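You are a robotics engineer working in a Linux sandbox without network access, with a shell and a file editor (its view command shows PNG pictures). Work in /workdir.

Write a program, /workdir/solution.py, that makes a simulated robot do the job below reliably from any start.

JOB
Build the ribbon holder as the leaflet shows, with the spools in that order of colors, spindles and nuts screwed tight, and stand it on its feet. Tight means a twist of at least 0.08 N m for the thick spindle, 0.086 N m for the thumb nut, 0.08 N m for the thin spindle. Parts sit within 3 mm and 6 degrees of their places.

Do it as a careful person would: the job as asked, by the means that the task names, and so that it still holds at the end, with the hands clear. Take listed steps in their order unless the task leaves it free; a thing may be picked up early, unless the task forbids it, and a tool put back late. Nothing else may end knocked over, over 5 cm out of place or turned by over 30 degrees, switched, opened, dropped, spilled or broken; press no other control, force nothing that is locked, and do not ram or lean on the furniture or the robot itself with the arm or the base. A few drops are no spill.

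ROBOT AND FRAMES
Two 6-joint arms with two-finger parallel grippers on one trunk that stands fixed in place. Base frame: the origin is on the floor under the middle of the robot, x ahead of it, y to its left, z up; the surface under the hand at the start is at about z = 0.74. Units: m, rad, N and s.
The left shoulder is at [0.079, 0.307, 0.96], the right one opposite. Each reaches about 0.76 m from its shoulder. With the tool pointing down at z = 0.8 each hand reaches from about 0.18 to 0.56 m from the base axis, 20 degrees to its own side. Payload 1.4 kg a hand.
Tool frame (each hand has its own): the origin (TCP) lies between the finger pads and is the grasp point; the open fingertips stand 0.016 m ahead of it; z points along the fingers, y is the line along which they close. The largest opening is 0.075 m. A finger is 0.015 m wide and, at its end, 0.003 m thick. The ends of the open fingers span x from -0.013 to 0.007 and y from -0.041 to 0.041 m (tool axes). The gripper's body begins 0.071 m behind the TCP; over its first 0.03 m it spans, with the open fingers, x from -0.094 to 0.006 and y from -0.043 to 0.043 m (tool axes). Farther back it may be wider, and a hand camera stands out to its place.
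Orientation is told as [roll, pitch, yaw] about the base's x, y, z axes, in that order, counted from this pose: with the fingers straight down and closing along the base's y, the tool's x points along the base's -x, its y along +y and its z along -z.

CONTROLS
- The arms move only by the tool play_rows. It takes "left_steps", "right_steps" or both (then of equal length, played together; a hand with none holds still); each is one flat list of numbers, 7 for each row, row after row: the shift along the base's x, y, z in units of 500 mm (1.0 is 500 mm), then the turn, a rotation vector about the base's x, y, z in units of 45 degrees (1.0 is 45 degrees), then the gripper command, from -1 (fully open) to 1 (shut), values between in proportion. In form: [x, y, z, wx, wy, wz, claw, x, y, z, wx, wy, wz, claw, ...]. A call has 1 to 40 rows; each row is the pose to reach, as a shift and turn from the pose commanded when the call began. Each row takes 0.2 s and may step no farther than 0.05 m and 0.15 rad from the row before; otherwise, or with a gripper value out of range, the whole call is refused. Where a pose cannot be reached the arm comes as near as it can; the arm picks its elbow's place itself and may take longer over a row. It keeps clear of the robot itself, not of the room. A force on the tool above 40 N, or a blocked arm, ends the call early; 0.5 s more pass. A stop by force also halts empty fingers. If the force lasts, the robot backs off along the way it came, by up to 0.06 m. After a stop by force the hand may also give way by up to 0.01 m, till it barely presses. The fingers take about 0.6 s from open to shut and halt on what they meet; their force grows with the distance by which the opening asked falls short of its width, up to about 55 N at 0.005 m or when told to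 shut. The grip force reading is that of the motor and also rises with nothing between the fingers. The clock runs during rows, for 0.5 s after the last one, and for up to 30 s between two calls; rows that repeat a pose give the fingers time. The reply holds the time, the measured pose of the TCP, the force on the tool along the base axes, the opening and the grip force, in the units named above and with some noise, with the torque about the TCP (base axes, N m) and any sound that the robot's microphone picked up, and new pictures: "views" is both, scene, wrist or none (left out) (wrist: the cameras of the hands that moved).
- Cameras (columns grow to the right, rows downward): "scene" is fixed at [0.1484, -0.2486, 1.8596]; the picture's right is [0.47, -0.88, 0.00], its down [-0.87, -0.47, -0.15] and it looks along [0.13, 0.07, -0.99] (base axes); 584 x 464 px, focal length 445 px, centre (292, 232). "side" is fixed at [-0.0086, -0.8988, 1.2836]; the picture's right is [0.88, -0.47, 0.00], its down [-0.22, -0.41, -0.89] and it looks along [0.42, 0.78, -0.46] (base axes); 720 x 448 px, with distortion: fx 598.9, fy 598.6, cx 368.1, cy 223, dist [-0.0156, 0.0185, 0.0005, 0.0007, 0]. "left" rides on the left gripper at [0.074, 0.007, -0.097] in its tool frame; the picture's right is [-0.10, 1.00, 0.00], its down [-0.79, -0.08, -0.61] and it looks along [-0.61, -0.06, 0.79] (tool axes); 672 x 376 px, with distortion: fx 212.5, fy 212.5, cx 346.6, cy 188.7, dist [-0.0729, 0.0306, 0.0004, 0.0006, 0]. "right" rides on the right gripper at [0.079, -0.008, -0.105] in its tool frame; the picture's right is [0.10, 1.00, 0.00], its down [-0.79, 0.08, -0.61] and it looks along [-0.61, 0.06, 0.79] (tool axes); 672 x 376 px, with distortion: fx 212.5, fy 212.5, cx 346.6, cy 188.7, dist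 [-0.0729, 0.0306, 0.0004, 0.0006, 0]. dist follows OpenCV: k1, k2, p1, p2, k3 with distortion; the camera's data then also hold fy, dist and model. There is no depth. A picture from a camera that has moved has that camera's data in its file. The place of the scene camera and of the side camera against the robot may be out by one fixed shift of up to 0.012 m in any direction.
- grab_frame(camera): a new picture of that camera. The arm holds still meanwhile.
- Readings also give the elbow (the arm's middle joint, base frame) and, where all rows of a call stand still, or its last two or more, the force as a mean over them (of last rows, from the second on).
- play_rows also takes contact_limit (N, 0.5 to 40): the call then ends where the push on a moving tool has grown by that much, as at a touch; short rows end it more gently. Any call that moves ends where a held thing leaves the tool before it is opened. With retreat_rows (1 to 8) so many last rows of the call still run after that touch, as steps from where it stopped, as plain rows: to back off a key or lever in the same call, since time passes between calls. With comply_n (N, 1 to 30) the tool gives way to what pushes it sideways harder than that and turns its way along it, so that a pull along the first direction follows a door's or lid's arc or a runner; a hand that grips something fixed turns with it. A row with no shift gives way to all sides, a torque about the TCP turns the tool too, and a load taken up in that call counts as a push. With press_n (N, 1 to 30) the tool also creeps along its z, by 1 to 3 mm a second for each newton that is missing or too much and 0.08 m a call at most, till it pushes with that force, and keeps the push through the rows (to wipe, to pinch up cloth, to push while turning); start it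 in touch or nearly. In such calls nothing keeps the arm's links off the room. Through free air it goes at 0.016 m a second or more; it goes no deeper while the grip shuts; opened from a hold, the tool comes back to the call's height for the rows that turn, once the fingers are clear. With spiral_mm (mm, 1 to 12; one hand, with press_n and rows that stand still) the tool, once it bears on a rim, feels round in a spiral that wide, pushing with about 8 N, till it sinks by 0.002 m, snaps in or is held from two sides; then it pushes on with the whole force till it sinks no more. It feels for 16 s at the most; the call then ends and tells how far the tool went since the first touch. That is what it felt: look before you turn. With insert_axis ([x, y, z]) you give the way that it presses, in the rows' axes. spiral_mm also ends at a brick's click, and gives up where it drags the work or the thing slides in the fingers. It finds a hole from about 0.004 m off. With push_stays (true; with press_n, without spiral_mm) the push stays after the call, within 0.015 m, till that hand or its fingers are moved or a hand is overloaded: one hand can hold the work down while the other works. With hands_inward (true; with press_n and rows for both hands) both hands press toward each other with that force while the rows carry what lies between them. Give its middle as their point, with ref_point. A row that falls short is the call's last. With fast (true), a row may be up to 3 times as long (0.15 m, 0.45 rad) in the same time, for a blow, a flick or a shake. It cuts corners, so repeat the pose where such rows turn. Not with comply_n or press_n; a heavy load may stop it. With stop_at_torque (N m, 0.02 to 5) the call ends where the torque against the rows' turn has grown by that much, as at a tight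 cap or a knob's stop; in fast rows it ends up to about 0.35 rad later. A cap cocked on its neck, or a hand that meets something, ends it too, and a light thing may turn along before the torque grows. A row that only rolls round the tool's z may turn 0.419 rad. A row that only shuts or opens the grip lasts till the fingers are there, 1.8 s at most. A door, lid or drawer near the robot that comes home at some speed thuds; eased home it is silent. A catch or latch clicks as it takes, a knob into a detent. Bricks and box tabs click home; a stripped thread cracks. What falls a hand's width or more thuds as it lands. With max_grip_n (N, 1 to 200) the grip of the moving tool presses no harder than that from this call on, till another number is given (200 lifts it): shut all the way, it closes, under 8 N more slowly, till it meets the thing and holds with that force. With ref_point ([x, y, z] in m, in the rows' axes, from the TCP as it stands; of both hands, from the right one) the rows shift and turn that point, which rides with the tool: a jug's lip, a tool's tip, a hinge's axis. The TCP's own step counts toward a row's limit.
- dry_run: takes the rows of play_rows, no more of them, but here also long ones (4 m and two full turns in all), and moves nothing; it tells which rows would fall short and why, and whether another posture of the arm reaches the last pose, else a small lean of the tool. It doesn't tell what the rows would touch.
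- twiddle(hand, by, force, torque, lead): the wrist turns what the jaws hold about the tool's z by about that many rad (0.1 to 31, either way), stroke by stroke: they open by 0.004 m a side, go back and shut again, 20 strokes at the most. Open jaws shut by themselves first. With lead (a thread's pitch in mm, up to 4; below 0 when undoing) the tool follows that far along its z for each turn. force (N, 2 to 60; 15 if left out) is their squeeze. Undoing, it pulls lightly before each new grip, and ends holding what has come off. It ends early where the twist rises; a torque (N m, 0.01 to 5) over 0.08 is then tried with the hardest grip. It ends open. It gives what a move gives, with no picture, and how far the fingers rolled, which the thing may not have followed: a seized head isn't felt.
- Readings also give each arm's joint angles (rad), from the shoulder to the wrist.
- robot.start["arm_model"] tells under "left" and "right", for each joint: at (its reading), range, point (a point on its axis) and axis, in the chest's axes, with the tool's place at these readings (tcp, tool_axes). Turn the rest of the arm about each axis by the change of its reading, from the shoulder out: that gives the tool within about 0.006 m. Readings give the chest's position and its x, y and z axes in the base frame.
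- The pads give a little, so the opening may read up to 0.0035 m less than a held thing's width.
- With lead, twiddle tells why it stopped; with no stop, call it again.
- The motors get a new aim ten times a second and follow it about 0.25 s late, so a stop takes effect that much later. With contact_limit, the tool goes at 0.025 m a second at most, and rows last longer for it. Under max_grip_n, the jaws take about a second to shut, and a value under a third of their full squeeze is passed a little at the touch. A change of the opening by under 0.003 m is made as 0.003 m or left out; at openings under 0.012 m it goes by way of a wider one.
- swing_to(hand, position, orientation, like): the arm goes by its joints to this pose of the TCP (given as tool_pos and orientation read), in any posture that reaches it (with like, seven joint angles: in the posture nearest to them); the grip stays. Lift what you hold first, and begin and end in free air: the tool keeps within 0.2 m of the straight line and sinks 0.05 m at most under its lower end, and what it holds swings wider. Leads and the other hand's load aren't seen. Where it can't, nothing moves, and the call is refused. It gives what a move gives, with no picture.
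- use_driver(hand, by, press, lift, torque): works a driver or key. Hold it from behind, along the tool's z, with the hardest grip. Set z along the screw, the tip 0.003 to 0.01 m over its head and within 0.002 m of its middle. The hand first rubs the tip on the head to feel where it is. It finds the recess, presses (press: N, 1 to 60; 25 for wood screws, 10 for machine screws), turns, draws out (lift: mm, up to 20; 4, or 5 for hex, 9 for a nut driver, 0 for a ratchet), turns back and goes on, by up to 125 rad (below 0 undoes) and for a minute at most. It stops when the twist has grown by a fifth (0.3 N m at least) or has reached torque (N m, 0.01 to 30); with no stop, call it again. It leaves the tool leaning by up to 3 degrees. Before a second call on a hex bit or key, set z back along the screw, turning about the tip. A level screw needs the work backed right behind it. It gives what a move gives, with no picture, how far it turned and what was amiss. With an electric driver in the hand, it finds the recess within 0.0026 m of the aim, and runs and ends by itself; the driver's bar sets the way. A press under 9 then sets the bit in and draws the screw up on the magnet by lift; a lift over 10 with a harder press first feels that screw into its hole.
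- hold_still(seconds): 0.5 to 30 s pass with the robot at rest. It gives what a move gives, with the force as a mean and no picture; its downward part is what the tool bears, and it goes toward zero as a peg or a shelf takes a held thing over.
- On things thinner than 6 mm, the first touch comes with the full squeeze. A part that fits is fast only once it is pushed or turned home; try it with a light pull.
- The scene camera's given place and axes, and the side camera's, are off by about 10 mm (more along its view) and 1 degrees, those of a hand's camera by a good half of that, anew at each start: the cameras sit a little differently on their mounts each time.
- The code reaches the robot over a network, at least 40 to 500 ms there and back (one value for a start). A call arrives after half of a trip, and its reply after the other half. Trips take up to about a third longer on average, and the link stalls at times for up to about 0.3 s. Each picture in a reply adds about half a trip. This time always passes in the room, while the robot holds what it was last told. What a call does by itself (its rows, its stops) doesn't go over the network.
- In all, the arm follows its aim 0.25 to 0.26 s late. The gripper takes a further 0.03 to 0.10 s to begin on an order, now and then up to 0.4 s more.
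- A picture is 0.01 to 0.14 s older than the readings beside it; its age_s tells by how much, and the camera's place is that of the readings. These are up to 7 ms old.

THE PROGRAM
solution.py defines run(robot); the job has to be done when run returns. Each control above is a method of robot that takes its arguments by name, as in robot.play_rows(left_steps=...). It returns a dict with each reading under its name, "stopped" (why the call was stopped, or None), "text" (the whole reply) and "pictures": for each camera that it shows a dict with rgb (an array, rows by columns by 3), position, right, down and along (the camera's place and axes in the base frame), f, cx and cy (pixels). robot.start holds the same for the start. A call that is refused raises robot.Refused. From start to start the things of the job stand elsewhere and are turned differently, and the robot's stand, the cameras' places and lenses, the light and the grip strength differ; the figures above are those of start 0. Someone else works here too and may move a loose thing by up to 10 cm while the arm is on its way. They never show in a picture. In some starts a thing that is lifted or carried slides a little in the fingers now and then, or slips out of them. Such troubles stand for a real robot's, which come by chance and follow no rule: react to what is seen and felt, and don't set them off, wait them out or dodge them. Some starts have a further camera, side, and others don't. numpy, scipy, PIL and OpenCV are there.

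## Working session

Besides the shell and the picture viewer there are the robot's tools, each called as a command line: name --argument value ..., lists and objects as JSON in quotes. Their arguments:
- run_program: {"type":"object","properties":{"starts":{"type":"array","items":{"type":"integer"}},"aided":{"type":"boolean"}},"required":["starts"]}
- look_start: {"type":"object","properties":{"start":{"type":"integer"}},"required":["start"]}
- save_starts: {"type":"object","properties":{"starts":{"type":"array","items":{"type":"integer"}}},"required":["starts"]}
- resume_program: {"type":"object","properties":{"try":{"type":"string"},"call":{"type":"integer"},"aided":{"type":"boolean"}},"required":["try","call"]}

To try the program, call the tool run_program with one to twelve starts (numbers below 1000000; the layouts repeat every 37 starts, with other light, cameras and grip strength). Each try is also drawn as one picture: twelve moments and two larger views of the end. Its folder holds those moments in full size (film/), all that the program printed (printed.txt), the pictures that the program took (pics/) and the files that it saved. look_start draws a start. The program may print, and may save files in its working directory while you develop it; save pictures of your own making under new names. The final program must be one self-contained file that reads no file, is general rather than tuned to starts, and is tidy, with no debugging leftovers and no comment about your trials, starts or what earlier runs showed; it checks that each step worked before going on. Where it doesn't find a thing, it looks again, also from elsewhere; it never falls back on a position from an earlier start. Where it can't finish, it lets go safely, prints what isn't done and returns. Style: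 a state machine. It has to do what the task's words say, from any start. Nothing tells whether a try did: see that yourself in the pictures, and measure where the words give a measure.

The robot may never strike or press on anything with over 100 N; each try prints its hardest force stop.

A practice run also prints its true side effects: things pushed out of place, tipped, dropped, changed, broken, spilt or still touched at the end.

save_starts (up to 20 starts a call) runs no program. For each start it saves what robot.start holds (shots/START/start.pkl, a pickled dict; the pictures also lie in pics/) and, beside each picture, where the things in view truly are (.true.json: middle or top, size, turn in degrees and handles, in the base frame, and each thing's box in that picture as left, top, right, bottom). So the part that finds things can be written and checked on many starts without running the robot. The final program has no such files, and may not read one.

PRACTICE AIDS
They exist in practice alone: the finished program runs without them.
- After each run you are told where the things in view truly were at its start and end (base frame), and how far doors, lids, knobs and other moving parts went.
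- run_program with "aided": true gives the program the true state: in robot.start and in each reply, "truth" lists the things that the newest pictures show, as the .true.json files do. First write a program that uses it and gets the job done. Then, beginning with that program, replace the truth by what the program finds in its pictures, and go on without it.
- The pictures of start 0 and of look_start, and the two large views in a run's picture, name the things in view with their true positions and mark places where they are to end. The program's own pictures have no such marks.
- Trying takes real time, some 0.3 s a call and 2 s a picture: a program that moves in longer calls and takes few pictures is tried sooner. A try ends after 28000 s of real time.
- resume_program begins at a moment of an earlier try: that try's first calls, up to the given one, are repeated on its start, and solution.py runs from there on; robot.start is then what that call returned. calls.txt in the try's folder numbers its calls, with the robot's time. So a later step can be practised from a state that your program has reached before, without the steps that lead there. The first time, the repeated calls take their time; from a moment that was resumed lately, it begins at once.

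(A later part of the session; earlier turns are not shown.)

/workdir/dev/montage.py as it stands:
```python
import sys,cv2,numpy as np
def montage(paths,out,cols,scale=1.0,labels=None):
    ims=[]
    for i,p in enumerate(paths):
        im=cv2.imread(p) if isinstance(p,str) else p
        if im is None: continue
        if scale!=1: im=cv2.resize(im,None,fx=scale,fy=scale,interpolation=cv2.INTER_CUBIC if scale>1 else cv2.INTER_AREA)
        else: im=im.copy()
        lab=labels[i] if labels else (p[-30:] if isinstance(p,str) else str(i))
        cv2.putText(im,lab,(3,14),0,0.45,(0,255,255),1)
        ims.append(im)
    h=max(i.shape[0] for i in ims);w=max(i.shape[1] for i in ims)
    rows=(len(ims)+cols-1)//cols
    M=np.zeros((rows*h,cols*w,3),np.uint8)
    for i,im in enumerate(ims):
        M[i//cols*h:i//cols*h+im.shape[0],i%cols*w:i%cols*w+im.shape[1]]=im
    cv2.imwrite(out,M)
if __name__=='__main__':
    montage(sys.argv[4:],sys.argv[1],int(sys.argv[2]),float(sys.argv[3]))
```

```bash
cd /workdir; cat src/p8b_eyes.py src/p8c_hands.py
```

```text
# ---------------------------------------------------------------------------
# Keeping track of things
# ---------------------------------------------------------------------------

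SWAYS = [turn((x, y, 0)) for x, y in itertools.product(np.radians(np.arange(-12, 13, 4)), repeat=2)]


def resting(scene, thing, place, axes):
    """The pose in which a thing with some axes rests on what is under a place."""
    corners = np.vstack([solid.corners for solid in thing.solids]) @ axes.T
    floor = BOARD if scene.on_board(place) else TABLE
    return Pose((*(place - corners.mean(0))[:2], floor - corners[:, 2].min()), axes)


def middle_of(thing):
    return thing.pose(np.vstack([solid.corners for solid in thing.solids]).mean(0))


class Eyes:
    """Finds things again and measures them, with the hands' cameras."""

    def __init__(self, scene):
        self.scene = scene

    def note_spool(self, spool, pose, view):
        """Takes over a spool's pose; one that is about level lies flat on what is under it."""
        if angle_between(pose.axis, UP) < 0.1:
            sight, level = pose.p - view.camera.p, resting(self.scene, spool, pose.p, np.eye(3)).p[2]
            pose = Pose(pose.p + sight / sight[2] * np.clip(level - pose.p[2], -0.003, 0.003))
        spool.pose = pose

    def locate_spool(self, spool, view):
        """Looks for a spool where it was and, if it isn't there, for all of them anywhere."""
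        pose, met = fit_spool(view, spool, spool.pose, self.scene.screens(spool))
        if met > 0.8 and ring_colour(view, spool, pose) == spool.name:
            self.note_spool(spool, pose, view)
            return True
        found = spot_spools(view)
        for other in self.scene.standing():
            if other.name in found:
                pose = found[other.name]
                doubt = 0.01 + 0.05 * np.linalg.norm(pose.p - view.camera.p)
                if other is spool or span(pose.p - other.pose.p) > doubt:
                    self.note_spool(other, pose, view)
        return spool.name in found

    def fit_nut(self, nut, view, place):
        others = self.scene.screens(nut)
        best = (None, 0.0)
        for tilt in (0.0, 0.73, math.pi / 2):
            for yaw in YAWS[::2] if tilt else (0.0,):
                start = resting(self.scene, nut, place, about(2, yaw) @ about(1, tilt))
                sway = 0.15 if tilt or not self.scene.on_board(place, 0.012) else 0.01
                fitted = pin_down(nut, [view], start, 0.012, (0.01, 0.01, 0.003, sway, sway, sway), others)
                best = max(best, fitted, key=lambda pair: pair[1])
            if best[1] > 0.75:
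                break
        return best

    def guesses(self, thing, view):
        """Yields fits of a thing to a picture, first where it was and then farther off."""
        others = self.scene.screens(thing)
        if thing.name in NUTS:
            yield self.fit_nut(thing, view, middle_of(thing))
            places = [pose.p for pose in find_nuts([view], self.scene)
                      if all(span(pose.p - other.pose.p) > 0.02 for other in others)]
            for place in sorted(places, key=lambda place: span(place - thing.pose.p))[:3]:
                yield self.fit_nut(thing, view, place)
        elif thing.name in RACK_Y:
            foot = (*thing.pose.p[:2], BOARD + RACK_TOP)
            yield pin_down(thing, [view], Pose(foot, thing.pose.R), 0.012, STANDING, others)
            starts = [Pose(foot, sway) for sway in SWAYS]
            pose, _ = search(thing, [view], starts, grid(0.002, 0.012, 0.012), others)
            yield pin_down(thing, [view], pose, 0.003, STANDING, others)
        elif thing.name == HOLDER:
            for reach, yaws in ((0.015, (-4, 0, 4)), (0.045, range(-30, 31, 5)),
                                (0.12, range(-45, 46, 5)), (0.1, range(50, 311, 5))):
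                starts = [settled(thing.pose).turned(about(2, math.radians(yaw))) for yaw in yaws]
                pose, _ = search(thing, [view], starts, grid(0.0025, reach, reach), others)
                yield pin_down(thing, [view], pose, 0.003, LYING_NEAR, others)
        else:
            for reach in (0.015, 0.05):
                yield pin_down(thing, [view], thing.pose, reach, IN_SLOT, others)

    def locate(self, thing, view):
        """Takes a thing's pose from a picture; tells whether the picture shows it."""
        if thing.name in SPOOLS:
            return self.locate_spool(thing, view)
        for pose, met in self.guesses(thing, view):
            if met > 0.55:
                thing.pose = pose
                return True
        return False

    def viewpoint(self, arm, thing, above=0.03):
        """A stance from which an arm's camera has a good view of a thing."""
        top = max(thing.pose(solid.corners)[:, 2].max() for solid in thing.solids)
        place = Pose((*middle_of(thing)[:2], max(top + above, BOARD + 0.09)))
        aside, yaws = 0.03, YAWS
        if abs(thing.pose.axis[2]) < 0.5 and isinstance(thing.solids[0], Plate):
            aside, yaws = -0.015, bearing(thing.pose.axis) + np.array([0, math.pi]) + YAWS[:5, None] - YAWS[2]
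        helds = [in_fingers(0.0, lean).shifted((aside - 0.05 * lean, 0, 0)) for lean in FORWARD_LEAN]
        return best_stance(self.scene, arm, place, helds, WIDEST, lambda pose: [pose], yaws=yaws.ravel())

    def vantages(self, arm, thing):
        """Yields postures that show the whole of a thing slantwise from above, the nearest first."""
        corners = thing.pose(np.vstack([solid.corners for solid in thing.solids]))
        top = np.append(corners.mean(0)[:2], corners[:, 2].max())
        options = []
        for joints, distances in postures_facing(arm, corners):
            if np.isfinite(distances).all():
                sight = (arm.true_pose(joints) @ arm.mount).p - top
                options.append((np.linalg.norm(sight) + 0.3 * abs(angle_between(sight, UP) - 0.8), joints))
        for _, joints in sorted(options, key=lambda option: option[0]):
            if self.scene.clearance(arm, joints, WIDEST) > 0.035 and self.scene.allows(arm, joints):
                yield joints

    def look_from(self, arm, goal):
        self.scene.make_way(arm)
        if not arm.load and arm.opening < WIDEST - 0.005:
            arm.set_opening(WIDEST)
        return self.scene.view_from(arm, goal)

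    def outlooks(self, thing):
        """Yields arms with goals from which to look for a thing, the likeliest first."""
        arms = [arm for arm in self.scene.arms[::-1] if not arm.load]
        for arm in arms:
            stance = self.viewpoint(arm, thing)
            if stance:
                yield arm, stance.pose
        yield from sorted(((arm, joints) for arm in arms for joints in LOOKOUTS * MIRROR[arm.hand]),
                          key=lambda out: span(forward(out[0].hand, out[1]).p - thing.pose.p))

    def find(self, thing):
        """Looks at a thing, or for it from all around; returns the view that shows it."""
        for arm, goal in self.outlooks(thing):
            view = self.look_from(arm, goal)
            if self.locate(thing, view):
                return view
        raise Trouble(f"the {thing.name} is not to be seen")

    def gauge(self, arm, view):
        """Measures where an arm's load truly sits in its fingers."""
        thing, tool = arm.load, arm.pose
        others = self.scene.screens(thing)
        starts = [tool @ arm.held.turned(about(1, angle), PAD) for angle in np.arange(-0.3, 0.31, 0.05)]
        shifts = grid(0.001, 0.009, 0.002, 0.009, axes=tool.R)
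        start, _ = search(thing, [view], starts, shifts, others)
        as_taken, as_found = (fit(thing, [view], guess, IN_HAND, others, tool.R)
                              for guess in (tool @ arm.held, start))
        best = as_found if as_found[1] > max(0.62, as_taken[1] + 0.12) else as_taken
        if best[1] < 0.5:
            raise Trouble(f"the {thing.name} is not to be seen in the fingers")
        arm.held = tool.inverse() @ best[0]

    def watch(self, arm, view):
        """Measures where an arm's load is, in a picture of the other hand's camera."""
        thing = arm.load
        pose, met = pin_down(thing, [view], arm.pose @ arm.held, 0.012, (0.01,) * 3 + (0.05,) * 3,
                             self.scene.screens(thing), np.radians((-4, -2, 0, 2, 4)))
        if met < 0.55:
            raise Trouble(f"the {thing.name} is not to be seen in the fingers")
        arm.held = arm.pose.inverse() @ pose
        return pose

    def lift_of_holder(self, holder, seat, view):
        """How far a picture shows the holder lifted at a seat that it may hang from, or None."""
        others, centre = self.scene.screens(holder), holder.pose(seat.p)
        tilts = np.linspace(-0.12, 0.12, 5)
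        starts = [holder.pose.turned(turn(vector), centre)
                  for vector in itertools.product(tilts, tilts, np.arange(-0.42, 0.15, 0.06))]
        pose, _ = search(holder, [view], starts, grid(0.002, 0.008, 0.008, 0.01) + 0.008 * UP, others)
        pose, met, _ = fit(holder, [view], pose, (0.005,) * 3 + (0.05,) * 3, others,
                           reaches=(7, 5, 4, 3, 2, 1.5, 1.5))
        return float(pose(seat.p)[2] - centre[2]) if met > 0.5 else None

    def height_over(self, thing, holder, seat):
        """How far above its seat on the holder a part is, or None if no picture shows it there."""
        views = (self.look_from(arm, joints) for arm in self.scene.arms[::-1]
                 for joints in itertools.islice(self.vantages(arm, holder), 0, 10, 5))
        for view in itertools.chain([self.find(holder)], (v for v in views if self.locate(holder, v))):
            others, start = self.scene.screens(thing), holder.pose @ seat
            shifts = np.arange(-0.002, 0.015, 0.001)[:, None] * start.axis
            pose, _ = search(thing, [view], [start], shifts, others)
            pose, met, _ = fit(thing, [view], pose, (0.0007, 0.0007, 0.003, 0.02, 0.02, 0.01), others)
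            if met > 0.5:
                return float((pose.p - start.p) @ start.axis)
        return None

# ---------------------------------------------------------------------------
# Handling things
# ---------------------------------------------------------------------------

LIGHT_GRIP, FIRM_GRIP = 25, 55
ROLL, PRESS = 1.9, 0.032


def likeliest_spot(misses):
    """Where best to try for a hole next, counted from where it was seen, after misses at some spots."""
    spots = grid(0.0005, 0.005, 0.005)
    near = np.exp(-0.5 * (cdist(spots, np.reshape(misses, (-1, 3))) / 0.001) ** 2)
    chances = np.exp(-0.5 * (spots ** 2).sum(1) / 0.0018 ** 2) * (1 - 0.85 * near).prod(1)
    return spots[chances.argmax()]


class Hands:
    """The skills of which the steps of the job are made."""

    def __init__(self, scene, eyes):
        self.scene, self.eyes = scene, eyes
        self.left, self.right = scene.arms
        self.spots_tried = collections.defaultdict(list)

    @property
    def holder(self):
        return self.scene.things[HOLDER]

    def withdraw(self, arm, distance=0.045, direction=None):
        """Draws a hand straight back, or along a direction, as far as it can reach."""
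        pose = arm.pose
        direction = -pose.axis if direction is None else direction
        rows = [arm.solve(pose.shifted(part * direction))
                for part in np.linspace(0, distance, 2 + int(distance / 0.012))[1:]]
        arm.shake([row for row in rows if joint_room(row) > -0.05] or rows[:1], fading=3)

    def pick(self, arm, thing, leans):
        """Takes up a round thing, after a last look at it from just above."""
        self.scene.make_way(arm)
        seen = False
        for _ in range(5):
            grasp = grasp_for(self.scene, arm, thing, leans)
            if grasp is None:
                raise Trouble(f"the {arm.hand} hand can't get at the {thing.name}")
            above = grasp.pose.backed(0.055)
            if seen and span(above.p - arm.pose.p) < 0.015 and angle_between(
                    above.R[:, 1], arm.pose.R[:, 1]) < 0.3:
                break
            arm.set_opening(thing.width + 2 * FINGER_ROOM)
            seen = self.eyes.locate(thing, self.scene.view_from(arm, above))
            if not seen:
                self.eyes.find(thing)
                self.scene.make_way(arm)
        else:
            raise Trouble(f"the {thing.name} is not where it seemed to be")
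        self.take(arm, thing, grasp.pose, grasp.held, 0.055)
        self.withdraw(arm, 0.03)

    def take(self, arm, thing, pose, held, distance):
        """Goes in along the fingers, from some distance, and grips a thing."""
        arm.shake(arm.line(pose.backed(distance), 0.01)[:-1]
                  + [arm.solve(pose.backed(part)) for part in np.linspace(distance, 0, 8)])
        if np.linalg.norm(arm.pose.p - pose.p) > 0.0025:
            arm.slide(pose)
        arm.grip(thing, LIGHT_GRIP if thing.name in SPOOLS else FIRM_GRIP)
        arm.take_up(thing, held.shifted(arm.pose.inverse()(pose.p) * (1, 0, 1)))

    def hoist(self, arm, height):
        """Lifts an arm's load by a small height; returns how much higher it had to aim."""
        start = arm.pose
        for rise in height + np.array([0.003, 0.009, 0.015]):
            arm.slide(start.shifted(rise * UP), fading=3, free=False)
            if arm.pose.p[2] - start.p[2] > height:
                break
        return rise

    def put_aside(self, arm, holder_goal=None):
        """Sets an arm's load down at a free place on the board, as nearly level as may be."""
        thing = arm.load
        opening = min(WIDEST, thing.width + 2 * FINGER_ROOM)
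        places = free_places(self.scene, arm, holder_goal)
        for tilt in (0.0, 0.3 * np.sign(arm.held.axis[0])):
            held = arm.held.turned(about(1, tilt))
            rise = 0.001 + thing.width / 2 * abs(tilt) * (thing.name in SPOOLS)
            for place in places[:150]:
                stance = best_stance(self.scene, arm, place.shifted(rise * UP), [held], opening, but=[thing])
                if stance:
                    self.scene.travel(arm, stance.pose.backed(0.02).shifted(0.015 * UP))
                    arm.slide(stance.pose, 0.007, fading=6, free=False)
                    arm.let_go(FINGER_ROOM)
                    thing.pose = Pose((*thing.pose.p[:2], place.p[2]))
                    self.withdraw(arm)
                    return
        raise Trouble(f"there is no free place for the {thing.name}")

    def put_back(self, arm):
        """Returns an arm's load to where it was taken from."""
        self.scene.travel(arm, arm.origin.shifted(0.025 * UP))
        arm.slide(arm.origin, 0.004, fading=6, free=False)
        arm.let_go(FINGER_ROOM)
        self.withdraw(arm)

    def lift_clear(self):
        """Lifts the right hand's load off the holder."""
        arm, height = self.right, 0.03
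        if arm.load.name in SPOOLS:
            height = BOARD + PANEL + BODY + STUD + 0.012 + arm.load.height - (arm.pose @ arm.held).p[2]
        self.withdraw(arm, max(0.01, height), UP)

    def come_to_rest(self, arm):
        """Stops an arm pressing, and notes where its load may lie if it is gone."""
        if arm.load and not arm.holds(arm.load):
            thing, arm.load = arm.load, None
            pose = arm.pose @ arm.held
            thing.pose = settled(pose) if thing is self.holder else resting(self.scene, thing, pose.p, np.eye(3))
        if np.linalg.norm(arm.aim.p - read_pose(arm.link.reply, arm.hand).p) > 0.01:
            arm.relax()

    def free(self, arm):
        """Leaves a hand empty and clear of things, whatever it was doing."""
        if arm.load:
            self.put_back(arm)
        elif self.scene.clearance(arm, arm.joints) < 0.02:
            if arm.claw > 0.99 and arm.opening > 0.002:
                arm.set_opening(arm.opening + 2 * FINGER_ROOM)
            self.withdraw(arm)

    def relocate(self, thing, holder_goal=None):
        """Moves a loose part to where it is out of the way and handy for the right arm."""
        grasps = {arm: grasp_for(self.scene, arm, thing, ANY_LEAN) for arm in self.scene.arms}
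        if not any(grasps.values()):
            self.rake(thing)
            return
        arm = min(filter(grasps.get, grasps), key=lambda arm: grasps[arm].cost + 0.3 * (arm is self.left))
        self.pick(arm, thing, ANY_LEAN)
        self.put_aside(arm, holder_goal)

    def rake(self, thing):
        """Draws a loose part that is out of reach nearer, with shut fingers laid on it."""
        self.eyes.find(thing)
        arm = min(self.scene.arms, key=lambda arm: span(thing.pose.p - ROOT[arm.hand]))
        away = thing.pose.p - ROOT[arm.hand]
        helds = [in_fingers(-0.003, lean).turned(about(2, roll), PAD)
                 for lean in (0.75, 0.9, 1.05) for roll in (-math.pi / 2, math.pi / 2)]
        others = self.scene.standing(thing)
        goals = [thing.pose.shifted(-max(0.03, span(away) - 0.59) / math.cos(aside) * heading(bearing(away) + aside))
                 for aside in (0, 0.3, -0.3, 0.6, -0.6)]
        goals.sort(key=lambda goal: -min([thing.width] + [
            gap_to(other, np.linspace(thing.pose.p, goal.p, 5) - 0.01 * UP) for other in others]))
        for goal in goals:
            stance = self.slide_stance(arm, thing, goal, helds, (0, 0, 0), 0.0)
            if stance:
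                self.drag(arm, thing, goal, stance, 0.0)
                return
        raise Trouble(f"neither hand can get at the {thing.name}")

    def fetch(self, thing, leans):
        """Takes a round part into the right hand, by way of nearer places if need be."""
        for _ in range(4):
            if thing.name in LOOSE and not grasp_for(self.scene, self.right, thing, leans):
                self.relocate(thing)
        self.pick(self.right, thing, leans)

    def arrange(self, unfitness, yaws=(0.0,)):
        """Brings the holder to a place on the board that suits the next step."""
        seen = False
        for _ in range(12):
            goal, in_way = plan_slide(self.scene, self.holder, unfitness, yaws)
            if goal is None:
                return
            if not seen:
                self.eyes.find(self.holder)
                seen = True
            elif in_way:
                for thing in in_way:
                    self.relocate(thing, goal)
                seen = False
            else:
                self.shift_holder(goal)
                self.eyes.find(self.holder)
        raise Trouble("the holder won't go to its place")

    def slide_stance(self, arm, thing, goal, helds, spot, opening):
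        """The best stance at a spot of a thing that stays in reach all the way to a goal."""
        moves = [pose @ thing.pose.inverse() for pose in track(thing.pose, goal, 0.04)]

        def way(pose):
            return [move @ pose for move in moves] + [
                end.shifted(0.03 * UP) for end in (pose, moves[-1] @ pose)]

        return best_stance(self.scene, arm, thing.pose @ Pose(spot), helds, opening, way, [thing])

    def drag(self, arm, thing, goal, stance, opening):
        """Slides a thing along with the fingertips pressed on it."""
        shift = (goal.p - thing.pose.p) * (1, 1, 0)
        self.scene.make_way(arm)
        arm.set_opening(opening)
        self.scene.travel(arm, stance.pose.shifted(0.03 * UP))
        arm.slide(stance.pose.shifted(0.008 * UP), 0.008, fading=5)
        pressing = stance.pose.shifted(-0.021 * UP)
        stopped = arm.play(arm.line(pressing, 0.003))
        aimed = moved = np.zeros(3)
        for _ in range(4):
            if stopped or span(shift - moved) < 0.006 or span(aimed - moved) > 0.06:
                break
            leg = np.linspace(aimed, aimed + shift - moved, 2 + int(span(shift - moved) / 0.01))
            stopped = arm.sweep([pressing.shifted(step) for step in leg])
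            aimed, moved = leg[-1], (arm.pose.p - stance.pose.p) * (1, 1, 0)
        thing.pose = thing.pose.shifted(moved)
        arm.relax()
        self.withdraw(arm, 0.04, UP)
        if stopped:
            raise Trouble(f"the {thing.name} didn't slide: {stopped}")

    def shift_holder(self, goal):
        """Moves the holder to a goal, or as far toward it as a hand can take it in one go."""
        holder, leans = self.holder, FORWARD_LEAN[:4] if self.holder.handles else FORWARD_LEAN
        helds = [in_fingers(0.003, lean) for lean in leans]
        spots = {(*HOLE[name], level): width for name, (level, width) in holder.handles.items()}
        for arm, part in itertools.product((self.right, self.left), (1.0, 0.7, 0.45)):
            stop = holder.pose.toward(goal, part)
            choices = [(self.slide_stance(arm, holder, stop, helds, spot, width + 0.024), width)
                       for spot, width in (spots or {(-0.003, 0, 0): 0.026}).items()]
            if any(stance for stance, _ in choices):
                stance, holder.width = min((choice for choice in choices if choice[0]),
                                           key=lambda choice: choice[0].cost)
                (self.lead if spots else self.drag)(arm, holder, stop, stance, holder.width + 0.024)
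                return
        raise Trouble("the holder is out of reach")

    def lead(self, arm, holder, goal, stance, opening):
        """Carries the holder, just clear of the board, by a spindle's stud or nut."""
        here = holder.pose
        self.scene.make_way(arm)
        arm.set_opening(opening)
        self.scene.travel(arm, stance.pose.backed(0.035))
        self.take(arm, holder, stance.pose, stance.pose.inverse() @ here, 0.035)
        rise = self.hoist(arm, 0.005)
        poses = [pose.shifted(rise * UP) @ arm.held.inverse() for pose in track(here, goal)]
        stopped = arm.sweep(poses)
        arm.slide(poses[-1].shifted(-(rise + 0.002) * UP), fading=6, free=False)
        arm.let_go(0.012)
        holder.pose = settled(holder.pose)
        self.withdraw(arm, 0.035)
        if stopped:
            raise Trouble(f"the holder met something on its way: {stopped}")

    def line_up(self, seat, plan, rise):
        """Brings the right hand's load to some height over its seat on the holder.

        `plan` picks a tool pose for the seat's pose. Returns that pose, as
        corrected by a look at the load and the holder. The look is taken from
        a little to the side, where the two don't overlap in the picture.
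        """
        arm, name = self.right, self.right.load.name
        for _ in range(3):
            before = self.holder.pose
            pose = plan(before @ seat)
            placed = before.inverse() @ pose @ arm.held
            aside = 0.038 * unit(pose.R[:, 0] * (1, 1, 0))
            if name in HOLE:
                aside = (0.042 if name == "rail" else 0.028) * before.R[:, 0]
            view = self.scene.view_from(arm, pose.shifted(rise * UP - aside))
            self.eyes.gauge(arm, view)
            if not self.eyes.locate(self.holder, view):
                self.eyes.find(self.holder)
                self.scene.make_way(arm)
                continue
            goal = self.holder.pose @ placed @ arm.held.inverse()
            if span(goal.p - pose.p) < 0.015 and np.linalg.norm(turn_vector(goal.R @ pose.R.T)) < 0.1:
                arm.settle(goal.shifted(rise * self.holder.pose.axis))
                return goal
        raise Trouble(f"the {name} can't be lined up with its place")

    def sink(self, touch, depth):
        """Lowers the load to some depth past a pose; returns how far past it the hand has got."""
        arm, up = self.right, self.holder.pose.axis
        hover = touch.shifted(0.006 * up)
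        if (arm.pose.p - hover.p) @ up < -0.002:
            arm.shake(arm.line(arm.pose.shifted(0.005 * up), 0.005) + [arm.solve(hover)], fading=6)
        elif span(arm.pose.p - hover.p) > 0.002:
            arm.slide(hover, fading=6)
        arm.slide(touch.shifted(-depth * up), 0.003, fading=6, free=False)
        return float((touch.p - arm.pose.p) @ up)

    def feel_rim(self, touch, depth):
        """Corrects the pose at which the load bears on a rim, by setting it down beside the hole."""
        beside = touch.shifted(0.005 * touch.R[:, 1])
        return touch.shifted(-self.sink(beside, depth) * self.holder.pose.axis)

    def feel_in(self, touch, depth, least):
        """Lowers the load at spot after spot, until it sinks past the pose at which it bears on a rim."""
        arm, tried = self.right, self.spots_tried[self.right.load.name]
        for _ in range(14):
            sunk = self.sink(touch.shifted(likeliest_spot(tried)), depth)
            tried.append((arm.pose.p - touch.p) * (1, 1, 0))
            if sunk > least:
                return
        raise Trouble(f"the {arm.load.name} didn't go into its place")

    def stroke(self, seat, press, **options):
        """Turns what the right hand grips clockwise, as far as the wrist goes.

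        The hand presses by aiming some way below the seat. Tells whether the
        turn was stopped.
        """
        arm = self.right
        poses = orbit(arm, seat.shifted(-press * seat.axis), arm.held, arm.joints[5], ROLL, 0.13)
        return bool(arm.sweep(poses, **options))

    def ease(self, seat, **options):
        """Takes the press off the part that the right hand grips."""
        arm = self.right
        pose = orbit(arm, seat, arm.held, arm.joints[5], ROLL, 1.0)[0]
        arm.slide(pose, 0.015, fading=2, free=False, **options)

    def regrip(self, part, seat):
        """Takes the right hand back round a part, for the next stroke."""
        arm = self.right
        arm.set_opening(part.width + 2 * FINGER_ROOM)
        if arm.sweep(orbit(arm, seat, arm.held, arm.joints[5], -ROLL, 0.3), fast=True):
            raise Trouble("the hand met something as it turned back")
        arm.grip(part, FIRM_GRIP)
```

```bash
cd /workdir; cat src/p9_job.py; cat dev/y1.py dev/off.py
```

```text
# ---------------------------------------------------------------------------
# The job
# ---------------------------------------------------------------------------

STACKS = {"thin": ("pink", "orange", "teal", "blue", "purple"), "thick": ("red", "yellow", "green")}
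ORDER = ("thick", "thin", "rail", *STACKS["thin"], *STACKS["thick"], "plain panel", *NUTS)
# Where each part ends, in the frame of the threaded panel.
SEATS = {name: Pose((*HOLE[name], 0)) for name in HOLE}
SEATS.update({name: Pose((*HOLE[spindle], count * SPOOLS[name][1][4]))
              for spindle, names in STACKS.items() for count, name in enumerate(names, 1)})
SEATS["plain panel"] = Pose((0, 0, BODY + PANEL))
NUT_SPINDLE = dict(zip(NUTS, STACKS))
SEATS.update({name: Pose((*HOLE[NUT_SPINDLE[name]], BODY + PANEL + NUT_HEIGHT)) for name in NUTS})
# The length of thread that each screwed part has to go down.
THREADS = {"thick": 0.01, "thin": 0.01, **dict.fromkeys(NUTS, STUD - PANEL)}
# The state that puts each part on.
MOUNTING = {"rail": "push_in", "plain panel": "lay_on", **dict.fromkeys(SPOOLS, "slip_on"),
            **dict.fromkeys(THREADS, "start_thread")}
# So many troubles are put up with at one step of the leaflet.
PATIENCE = 10
# The tool's pose on a panel that it grips by its rounded edge.
SIDE_GRIP = Pose((0.036, -0.003, -PANEL / 2), [(0, 0, -1), (-1, 0, 0), (0, 1, 0)])
# The plain panel is the same either way up.
FLIPS = (Pose(), Pose((0, 0, -PANEL), about(0, math.pi)))


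class Job:
    """The state machine. Each state does a step, checks it and names the next."""

    def __init__(self, robot):
        self.link = Link(robot)
        self.left, self.right = self.arms = [Arm(self.link, hand) for hand in ("left", "right")]
        self.scene = Scene(self.arms)
        self.eyes = Eyes(self.scene)
        self.hands = Hands(self.scene, self.eyes)
        self.things = self.scene.things
        self.views, self.landmarks = [], None
        self.to_do = list(ORDER)
        self.tight, self.stands = set(), False
        self.troubles = collections.Counter()
        self.state, self.failed = "survey", None

    @property
    def holder(self):
        return self.things[HOLDER]

    @property
    def part(self):
        return self.things[self.to_do[0]]

    @property
    def seat(self):
        return self.holder.pose @ SEATS[self.part.name]

    def take_views(self, arm, postures):
        for joints in postures:
            self.views.append(self.scene.view_from(arm, joints))
            mark_spools(self.views[-1])
        self.scene.park(arm)

    def take_stock(self):
        """Calibrates the arms and lists the things that the pictures so far show."""
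        poses, _ = calibrate(self.arms, self.views)
        panel = make_panel(HOLDER)
        panel.pose = find_flat_panel(panel, self.views)
        if panel.pose is None:
            raise Trouble("the threaded panel is not to be seen")
        for view in self.views:
            mark_panel(view, panel, self.scene.standing(self.things.get(panel.name)))
        poses, _ = calibrate(self.arms, self.views)
        near = nearest_views(self.views, panel, panel.pose, 4)
        panel.pose, _ = pin_down(panel, near, panel.pose, 0.02, LYING)
        board = find_board(self.views)
        if board is None:
            raise Trouble("the board and its racks are not to be seen")
        self.scene.board = make_board(board)
        things = [panel, make_panel("plain panel", board @ RACKED)]
        things += [make_rod(name, board @ Pose((RACK_X, y, RACK_TOP))) for name, y in RACK_Y.items()]
        things += [make_spool(name, SPOOLS[name][1], poses[name]) for name in SPOOLS if name in poses]
        self.things.clear()
        self.things.update({thing.name: thing for thing in things})
        for name, pose in zip(NUTS, find_nuts(self.views, self.scene)):
            self.things[name] = make_nut(name, pose)
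        self.landmarks = np.array([pose.p for pose in poses.values()])

    def survey(self):
        """Looks over the table from high up with both arms; a repeat looks from elsewhere."""
        aside = self.troubles[len(self.to_do)] % 3 * np.array([0.08, 0, 0, 0, 0, 0.25])
        for arm in self.arms:
            self.scene.park(arm)
            arm.shake([arm.aimed_joints])
        for arm in self.arms:
            self.take_views(arm, (LOOKOUTS + aside) * MIRROR[arm.hand])
        self.take_stock()
        return "look_closer"

    def look_closer(self):
        """Looks from near by in many postures, which pins the calibration down, until all parts are found."""
        for arm in self.arms:
            used = [view.joints for view in self.views if view.arm is arm][len(LOOKOUTS):]
            self.take_views(arm, varied_postures(self.scene, arm, self.landmarks, 9, used))
        self.take_stock()
        missing = [name for name in ORDER if name not in self.things]
        if missing:
            self.landmarks = self.scene.board.pose(grid(0.15, *BOARD_HALF))
            raise Trouble("not to be seen: " + ", ".join(missing))
        return "place_holder"

    def unfit_from_above(self, pose):
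        """How badly a pose of the holder suits work on its spindles with the hand upright."""
        radii = np.linalg.norm((pose(HOLES) - ROOT["right"])[:, :2], axis=1)
        racked = [thing.pose.p[:2] for thing in self.scene.standing() if thing.name in RACK_Y]
        if (span(pose(SEATS[self.part.name].p) - ROOT["right"]) > 0.448
                or (racked and cdist(pose(HOLES)[:, :2], racked).min() < 0.07)):
            return math.inf
        return 6 * max(0.0, radii.max() - 0.38, 0.28 - radii.min())

    def unfit_from_side(self, pose):
        """How badly a pose of the holder suits work with the hand level."""
        tool = pose @ SEATS["plain panel"] @ SIDE_GRIP
        if joint_room(inverse("right", tool)) < 0:
            return math.inf
        room = min(joint_room(self.right.solve(tool.backed(back))) for back in (0, 0.04))
        handle = min(map(span, pose(HOLES) - ROOT["right"]))
        beyond = 2 * max(0.0, handle - 0.5) + 8 * max(0.0, handle - 0.535)
        return 3 * max(0.0, 0.15 - room) + beyond if room > 0.04 else math.inf

    def place_holder(self):
        """Brings the holder to where the right arm can do the next step on it."""
        if self.to_do and self.part.name != "plain panel":
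            turns = (0.0, -0.3, 0.3, -0.6, 0.6) if self.holder.handles else (0.0,)
            self.hands.arrange(self.unfit_from_above, turns)
            return "take_part"
        turns = wrap(np.radians(np.arange(-130, -29, 8)) - self.holder.pose.yaw)
        self.hands.arrange(self.unfit_from_side, (0.0, *turns))
        return "take_panel" if self.to_do else "stand_up"

    def take_part(self):
        name = self.part.name
        self.hands.fetch(self.part, SMALL_LEAN if name in SPOOLS else (0.0,))
        return MOUNTING[name]

    def start_thread(self):
        """Sets a spindle or nut on its thread and turns it once; a nut then can't fall off."""
        arm, name, thread = self.right, self.part.name, THREADS[self.part.name]
        home = self.hands.line_up(
            SEATS[name], lambda seat: orbit(arm, seat, arm.held, -ROLL, ROLL, 1.0)[0], thread + 0.01)
        up = self.holder.pose.axis
        touch = home.shifted(thread * up)
        if name == "thick":
            # Its thread begins right at the tip, so there is no drop to be felt.
            self.hands.feel_in(touch, 0.007, -math.inf)
        else:
            self.hands.feel_in(self.hands.feel_rim(touch, 0.008), 0.007, 0.002)
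        found = self.seat.shifted((arm.pose.p - touch.p) * (1, 1, 0))
        self.hands.stroke(found.shifted(thread * up), 0.016)
        if name in NUTS:
            self.hands.ease(found)
            return "tighten"
        return "try_thread"

    def reach_thread(self):
        """Takes hold again of a spindle or nut that stands on its thread, and turns it once."""
        arm, part, held = self.right, self.part, in_fingers(self.part.tips)
        self.scene.make_way(arm)
        arm.set_opening(part.width + 2 * FINGER_ROOM)
        pose = orbit(arm, part.pose, held, -ROLL, ROLL, 1.0)[0]
        self.scene.travel(arm, pose.backed(0.055))
        self.hands.take(arm, part, pose, held, 0.055)
        self.hands.stroke(part.pose, 0.016, stop_at_torque=0.09)
        return "try_thread"

    def try_thread(self):
        """Pulls lightly at the part: if its thread has taken, the holder comes along."""
        arm, name, start = self.right, self.part.name, self.right.pose
        sunk = np.linalg.norm((start @ arm.held).p - self.seat.p) < 0.009
        self.hands.hoist(arm, 0.007)
        view = arm.look()
        lift = self.eyes.lift_of_holder(self.holder, SEATS[name], view)
        if lift is None:
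            taken = sunk and not self.eyes.locate(self.holder, view)
        else:
            taken = lift > (arm.pose.p[2] - start.p[2]) / 2
        if not taken:
            raise Trouble(f"the thread of the {name} didn't take")
        arm.slide(start.shifted(-0.002 * UP), 0.01, fading=3, free=False, views="wrist")
        drift = (arm.pose @ arm.held).p - self.seat.p
        self.holder.pose = self.holder.pose.shifted(drift * (1, 1, 0))
        self.eyes.locate(self.holder, arm.look())
        return "tighten"

    def tighten(self):
        """Screws the part down until the twist stops a fresh stroke at once.

        Pressed on the board as it is, the holder only turns along at a far
        greater twist than is asked for, so that too shows the part tight.
        """
        arm, part, seat = self.right, self.part, self.seat
        arm.load, arm.held, part.pose = None, in_fingers(part.tips), seat
        stopped = False
        for _ in range(32):
            home, yaw = stopped, self.holder.pose.yaw
            self.hands.regrip(part, seat)
            stopped = self.hands.stroke(seat, PRESS, stop_at_torque=0.15 if home else 0.09)
            self.hands.ease(seat, views="wrist")
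            self.eyes.locate(self.holder, arm.look())
            if span(self.seat.p - seat.p) > 0.003:
                part.pose = seat = self.seat
            turned_along = wrap(yaw - self.holder.pose.yaw) > 0.35
            if turned_along or (home and stopped and arm.joints[5] < 0.6 - ROLL):
                self.tight.add(part.name)
                arm.set_opening(part.width + 2 * FINGER_ROOM)
                self.hands.withdraw(arm)
                return "check_part"
        raise Trouble(f"the {part.name} doesn't get tight")

    def stance_over(self, seat, rise):
        arm = self.right
        stance = best_stance(
            self.scene, arm, seat, [arm.held], min(WIDEST, arm.load.width + 0.012),
            lambda pose: [pose.shifted(part * rise * UP) for part in (0, 0.5, 1)], [arm.load])
        if stance is None:
            raise Trouble(f"the hand has no room to put the {arm.load.name} in")
        return stance.pose

    def push_in(self):
        """Puts the rail's dowel into its hole."""
        arm, dowel = self.right, ROD_FOOT["rail"][1]
        home = self.hands.line_up(SEATS["rail"], lambda seat: self.stance_over(seat, 0.045), dowel + 0.01)
        up = self.holder.pose.axis
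        self.hands.feel_in(self.hands.feel_rim(home.shifted(dowel * up), 0.011), 0.01, 0.004)
        arm.slide(home.shifted(-0.02 * up), fading=3, free=False)
        arm.relax()
        arm.let_go(0.006)
        self.hands.withdraw(arm, 0.05, up)
        return "check_part"

    def slip_on(self):
        """Slips a spool over its spindle, down to its place or as far as the hand can follow."""
        arm, spool = self.right, self.part
        x, y, level = SEATS[spool.name].p
        lowest = max(level + 0.001, BODY + STUD - 0.074 - spool.tips)
        rise = BODY + STUD + spool.height + 0.008 - lowest
        goal = self.hands.line_up(Pose((x, y, lowest)), lambda seat: self.stance_over(seat, rise), rise)
        up = self.holder.pose.axis
        self.hands.feel_in(goal.shifted((BODY + spool.height - lowest) * up), 0.012, 0.005)
        arm.slide(goal, 0.007, fading=4, free=False)
        if (arm.pose.p - goal.p) @ up > 0.008:
            raise Trouble(f"the {spool.name} spool stuck on its spindle")
        arm.let_go(0.006)
        spool.pose = self.seat
        self.hands.withdraw(arm, BODY + STUD - lowest - spool.tips + 0.01, up)
        return "check_part"

    def take_panel(self):
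        """Takes the plain panel out of its rack, by its rounded edge."""
        arm, panel = self.right, self.part
        self.eyes.find(panel)
        self.scene.make_way(arm)
        grasp = max((panel.pose @ flip @ SIDE_GRIP for flip in FLIPS), key=lambda pose: joint_room(
            np.array([arm.solve(pose), arm.solve(pose.backed(0.04))])))
        arm.set_opening(PANEL + 2 * FINGER_ROOM)
        self.scene.travel(arm, grasp.backed(0.04))
        self.hands.take(arm, panel, grasp, SIDE_GRIP.inverse(), 0.04)
        self.hands.withdraw(arm, 0.035)
        return "lay_on"

    def lay_on(self):
        """Lowers the plain panel over the studs, guided by the left hand's camera."""
        arm = self.right
        self.scene.travel(arm, self.seat.shifted((STUD + 0.05) * UP) @ arm.held.inverse())
        for joints in itertools.islice(self.eyes.vantages(self.left, self.holder), 0, 15, 5):
            if self.eyes.locate(self.holder, self.scene.view_from(self.left, joints)):
                break
        else:
            raise Trouble("the holder is not to be seen from the left")
        up = self.holder.pose.axis
        touch = self.seat.shifted(STUD * up)
        hover = touch.shifted(0.007 * up)
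        arm.slide(hover.shifted(0.012 * up) @ arm.held.inverse(), 0.01)
        for _ in range(6):
            misses = self.eyes.watch(arm, self.left.look())(HOLES) - hover(HOLES)
            if max(map(span, misses)) < 0.001 and misses[0, 2] < 0.004:
                break
            arm.slide(hover @ arm.held.inverse())
        self.hands.feel_in(touch @ arm.held.inverse(), 0.012, 0.005)
        arm.slide(self.seat.shifted(-0.015 * up) @ arm.held.inverse(), 0.004, fading=5, free=False)
        if (self.eyes.watch(arm, self.left.look()).p - self.seat.p) @ up > 0.006:
            raise Trouble("the plain panel doesn't go down")
        arm.relax()
        arm.let_go(0.005)
        self.hands.withdraw(arm, 0.04)
        return "check_part"

    def stand_up(self):
        """Takes the holder by its upper panel and stands it on the panels' straight edges."""
        arm, holder = self.right, self.holder
        grip = SEATS["plain panel"] @ SIDE_GRIP
        self.scene.make_way(arm)
        holder.width = PANEL
        arm.set_opening(PANEL + 2 * FINGER_ROOM)
        if not self.eyes.locate(holder, self.scene.view_from(arm, (holder.pose @ grip).backed(0.04))):
            raise Trouble("the holder is not to be seen from the side")
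        self.hands.take(arm, holder, holder.pose @ grip, grip.inverse(), 0.04)
        pose = plan_standing(self.scene, arm)
        self.hands.hoist(arm, 0.015)
        arm.lose_aim()
        self.scene.travel(arm, pose.shifted(0.025 * UP))
        arm.slide(pose.shifted(-0.012 * UP), 0.004, fading=5, free=False)
        arm.let_go(FINGER_ROOM)
        holder.pose = pose @ arm.held
        self.hands.withdraw(arm)
        return "inspect"

    def check_part(self):
        """Sees that the part sits at its place, and counts it to the holder."""
        part, seat = self.part, SEATS[self.part.name]
        gap = self.eyes.height_over(part, self.holder, seat)
        if gap is None:
            self.complain(f"the {part.name} is not at its place")
            return "place_holder"
        if gap > 0.007 or part.name in THREADS.keys() - self.tight:
            self.complain(f"the {part.name} is not home")
            self.tight.discard(part.name)
            part.pose = self.seat.shifted(gap * UP)
            return "reach_thread" if part.name in THREADS else "place_holder"
        mount(self.holder, self.things.pop(self.to_do.pop(0)), seat)
        return "place_holder"

    def inspect(self):
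        """Sees that the holder stands on its feet."""
        holder, pose = self.holder, self.holder.pose
        attitudes = [Pose(pose.p, about(2, bearing(pose.R[:, 1]) - math.pi / 2) @ axes)
                     for axes in (ON_FEET.R, np.eye(3))]
        for arm, goal in self.eyes.outlooks(holder):
            view = self.eyes.look_from(arm, goal)
            for holder.pose, state in zip(attitudes, ("finish", "place_holder")):
                if self.eyes.locate(holder, view):
                    return state
            holder.pose = pose
        raise Trouble("the holder is not to be seen standing")

    def finish(self):
        self.stands = True
        for arm in self.arms:
            self.scene.park(arm)
        return "done"

    def recover(self):
        """Brings the arms to rest after a trouble, and picks the step to go on with."""
        for arm in self.arms:
            self.hands.come_to_rest(arm)
        mounting = self.failed in ("start_thread", "reach_thread", "try_thread", "tighten",
                                   "push_in", "slip_on", "lay_on", "check_part")
        if mounting and self.right.load:
            if self.failed in ("start_thread", "reach_thread"):
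                return "try_thread"
            self.scene.park(self.left)
            self.hands.lift_clear()
            return MOUNTING[self.part.name]
        for arm in self.arms:
            self.hands.free(arm)
        if self.failed in ("survey", "look_closer", "inspect", "finish"):
            return self.failed
        return "check_part" if mounting else "inspect" if self.failed == "stand_up" else "place_holder"

    def give_up(self):
        """Lets go safely and tells what isn't done."""
        for arm in self.arms:
            for skill in (self.hands.come_to_rest, self.hands.free, self.scene.park):
                try:
                    skill(arm)
                except Trouble as trouble:
                    print(f"While clearing the {arm.hand} hand: {trouble}.")
        if self.to_do:
            print("Not mounted:", ", ".join(self.to_do) + ".")
        if not self.stands:
            print("The holder has not been stood on its feet.")
        return "done"

    def complain(self, trouble):
        print(f"{self.state}: {trouble}.")
        self.troubles[len(self.to_do)] += 1

    def step(self):
        """Runs one state. Trouble leads to recovery, too much of it at one step to giving up."""
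        if self.troubles[len(self.to_do)] > PATIENCE:
            self.state = "give_up"
        try:
            self.state = getattr(self, self.state)()
        except Trouble as trouble:
            self.complain(trouble)
            if self.state != "recover":
                self.failed, self.state = self.state, "recover"


def mount(holder, part, seat):
    """Adds a part to the holder's shape, and notes by what the holder can now be carried."""
    x, y, top = seat.p
    if part.name in HOLE:
        holder.solids += rod_solids(part.name, (x, y))
    elif part.name == "plain panel":
        holder.solids.append(Plate(panel_outline(), BODY, top))
    else:
        holder.plain_solids.append(Cylinder(part.width / 2 - 0.001, top - part.height, top - 0.002, (x, y)))
    if part.name in STACKS:
        holder.handles[part.name] = BODY, 0.006
    elif part.name == "plain panel":
        holder.handles = dict.fromkeys(STACKS, (top, 0.006))
    elif part.name in NUTS:
        holder.handles[NUT_SPINDLE[part.name]] = top + part.tips - 0.003, part.width


def run(robot):
    job = Job(robot)
    while job.state != "done":
        job.step()
def experiment(robot):
    drive(restore(robot))
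import os; os.environ['OPENBLAS_NUM_THREADS']='1'
import glob,pickle,time,sys
for f in sorted(glob.glob('/workdir/src/p*.py')): exec(compile(open(f).read(),f,'exec'))
_h=open("/workdir/dev/harness.py").read();exec(_h[:_h.index("def state(job")])
from montage import montage
def readlog(path):
    f=open(path if path.endswith('pkl') else f'/workdir/runs/{path}/log.pkl','rb');L=[]
    while True:
        try: L.append(pickle.load(f))
        except (EOFError,pickle.UnpicklingError): return L
def base_of(run):
    l=open(f'/workdir/runs/{run}/notes.txt').readline().split()
    return (int(l[2]) if len(l)>2 else int(os.path.basename(l[1])[:4]),l[1]) if l and l[0]=='RESUMED' else (0,None)
_LOGS={}
def at(run,call,after=False):
    """job of the checkpoint before (or after) a call, and that call's view"""
    if run not in _LOGS: _LOGS.clear();_LOGS[run]=readlog(run)
    L=_LOGS[run];base,src=base_of(run);cks=([src] if src else [])+sorted(glob.glob(f'/workdir/runs/{run}/ck/*.pkl'))
    num=lambda c:int(os.path.basename(c)[:4]);before=[c for c in cks if num(c)<call]
    job=rebuild(pickle.load(open([c for c in cks if num(c)>=call][0] if after or not before else before[-1],'rb')))
    for n,k,r in L[:call-base+1]:
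        if 'left_tool_pos' in r: job.link.reply=r
    V=[View(a,r['pictures'][a.hand]) for a in job.arms if a.hand in(r.get('pictures') or {})]
    for v in V: v.truth=r.get('truth')
    return job,(V[-1] if V else None)
def draw(view,items,zoom=2,others=(),crop=None):
    im=cv2.resize((255*(view.rgb[...,::-1]/255.)**0.75).astype(np.uint8),None,fx=zoom,fy=zoom,interpolation=cv2.INTER_CUBIC);U=[]
    for th,pose in items:
        pts,n,s=view.outline(th,pose,[o for o in others if o is not th])
        if not len(pts): continue
        px=view.project(pts);off,st=view.edge_offsets(px,n,s,1.5)
        for u,o,w in zip(px,off,st):
            U.append(u);c=(0,255,0) if abs(o)<0.8 and w>4.9 else (255,120,0) if w<=4.9 else (0,0,255)
            cv2.circle(im,tuple(np.round(((u+0.5)*zoom-0.5)*16).astype(int)),16,c,-1,cv2.LINE_AA,4)
    if crop and U:
        c=((np.min(U,0)+np.max(U,0))/2*zoom).astype(int);im=np.pad(im,((crop,crop),(crop,crop),(0,0)))[c[1]+crop//2:c[1]+crop//2+crop,c[0]+crop//2:c[0]+crop//2+crop]
    return im
def plot(series,w=430,h=330):
    im=np.full((h,w,3),255,np.uint8);X=np.concatenate([s[0] for s in series]);Y=np.concatenate([s[1] for s in series])
    f=lambda x,y:(int(30+(x-X.min())/np.ptp(X)*(w-40)),int(h-15-(y-Y.min())/np.ptp(Y)*(h-35)))
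    for (x,y),c in zip(series,[(255,0,0),(0,0,255),(150,150,150),(0,160,0)]):
        P=[f(a,b) for a,b in zip(x,y)]
        for a,b in zip(P,P[1:]): cv2.line(im,a,b,c,1);cv2.circle(im,b,2,c,-1)
    cv2.putText(im,'x %.1f..%.1f y %.1f..%.1f'%(X.min(),X.max(),Y.min(),Y.max()),(40,14),0,0.45,(0,0,0),1);return im
```

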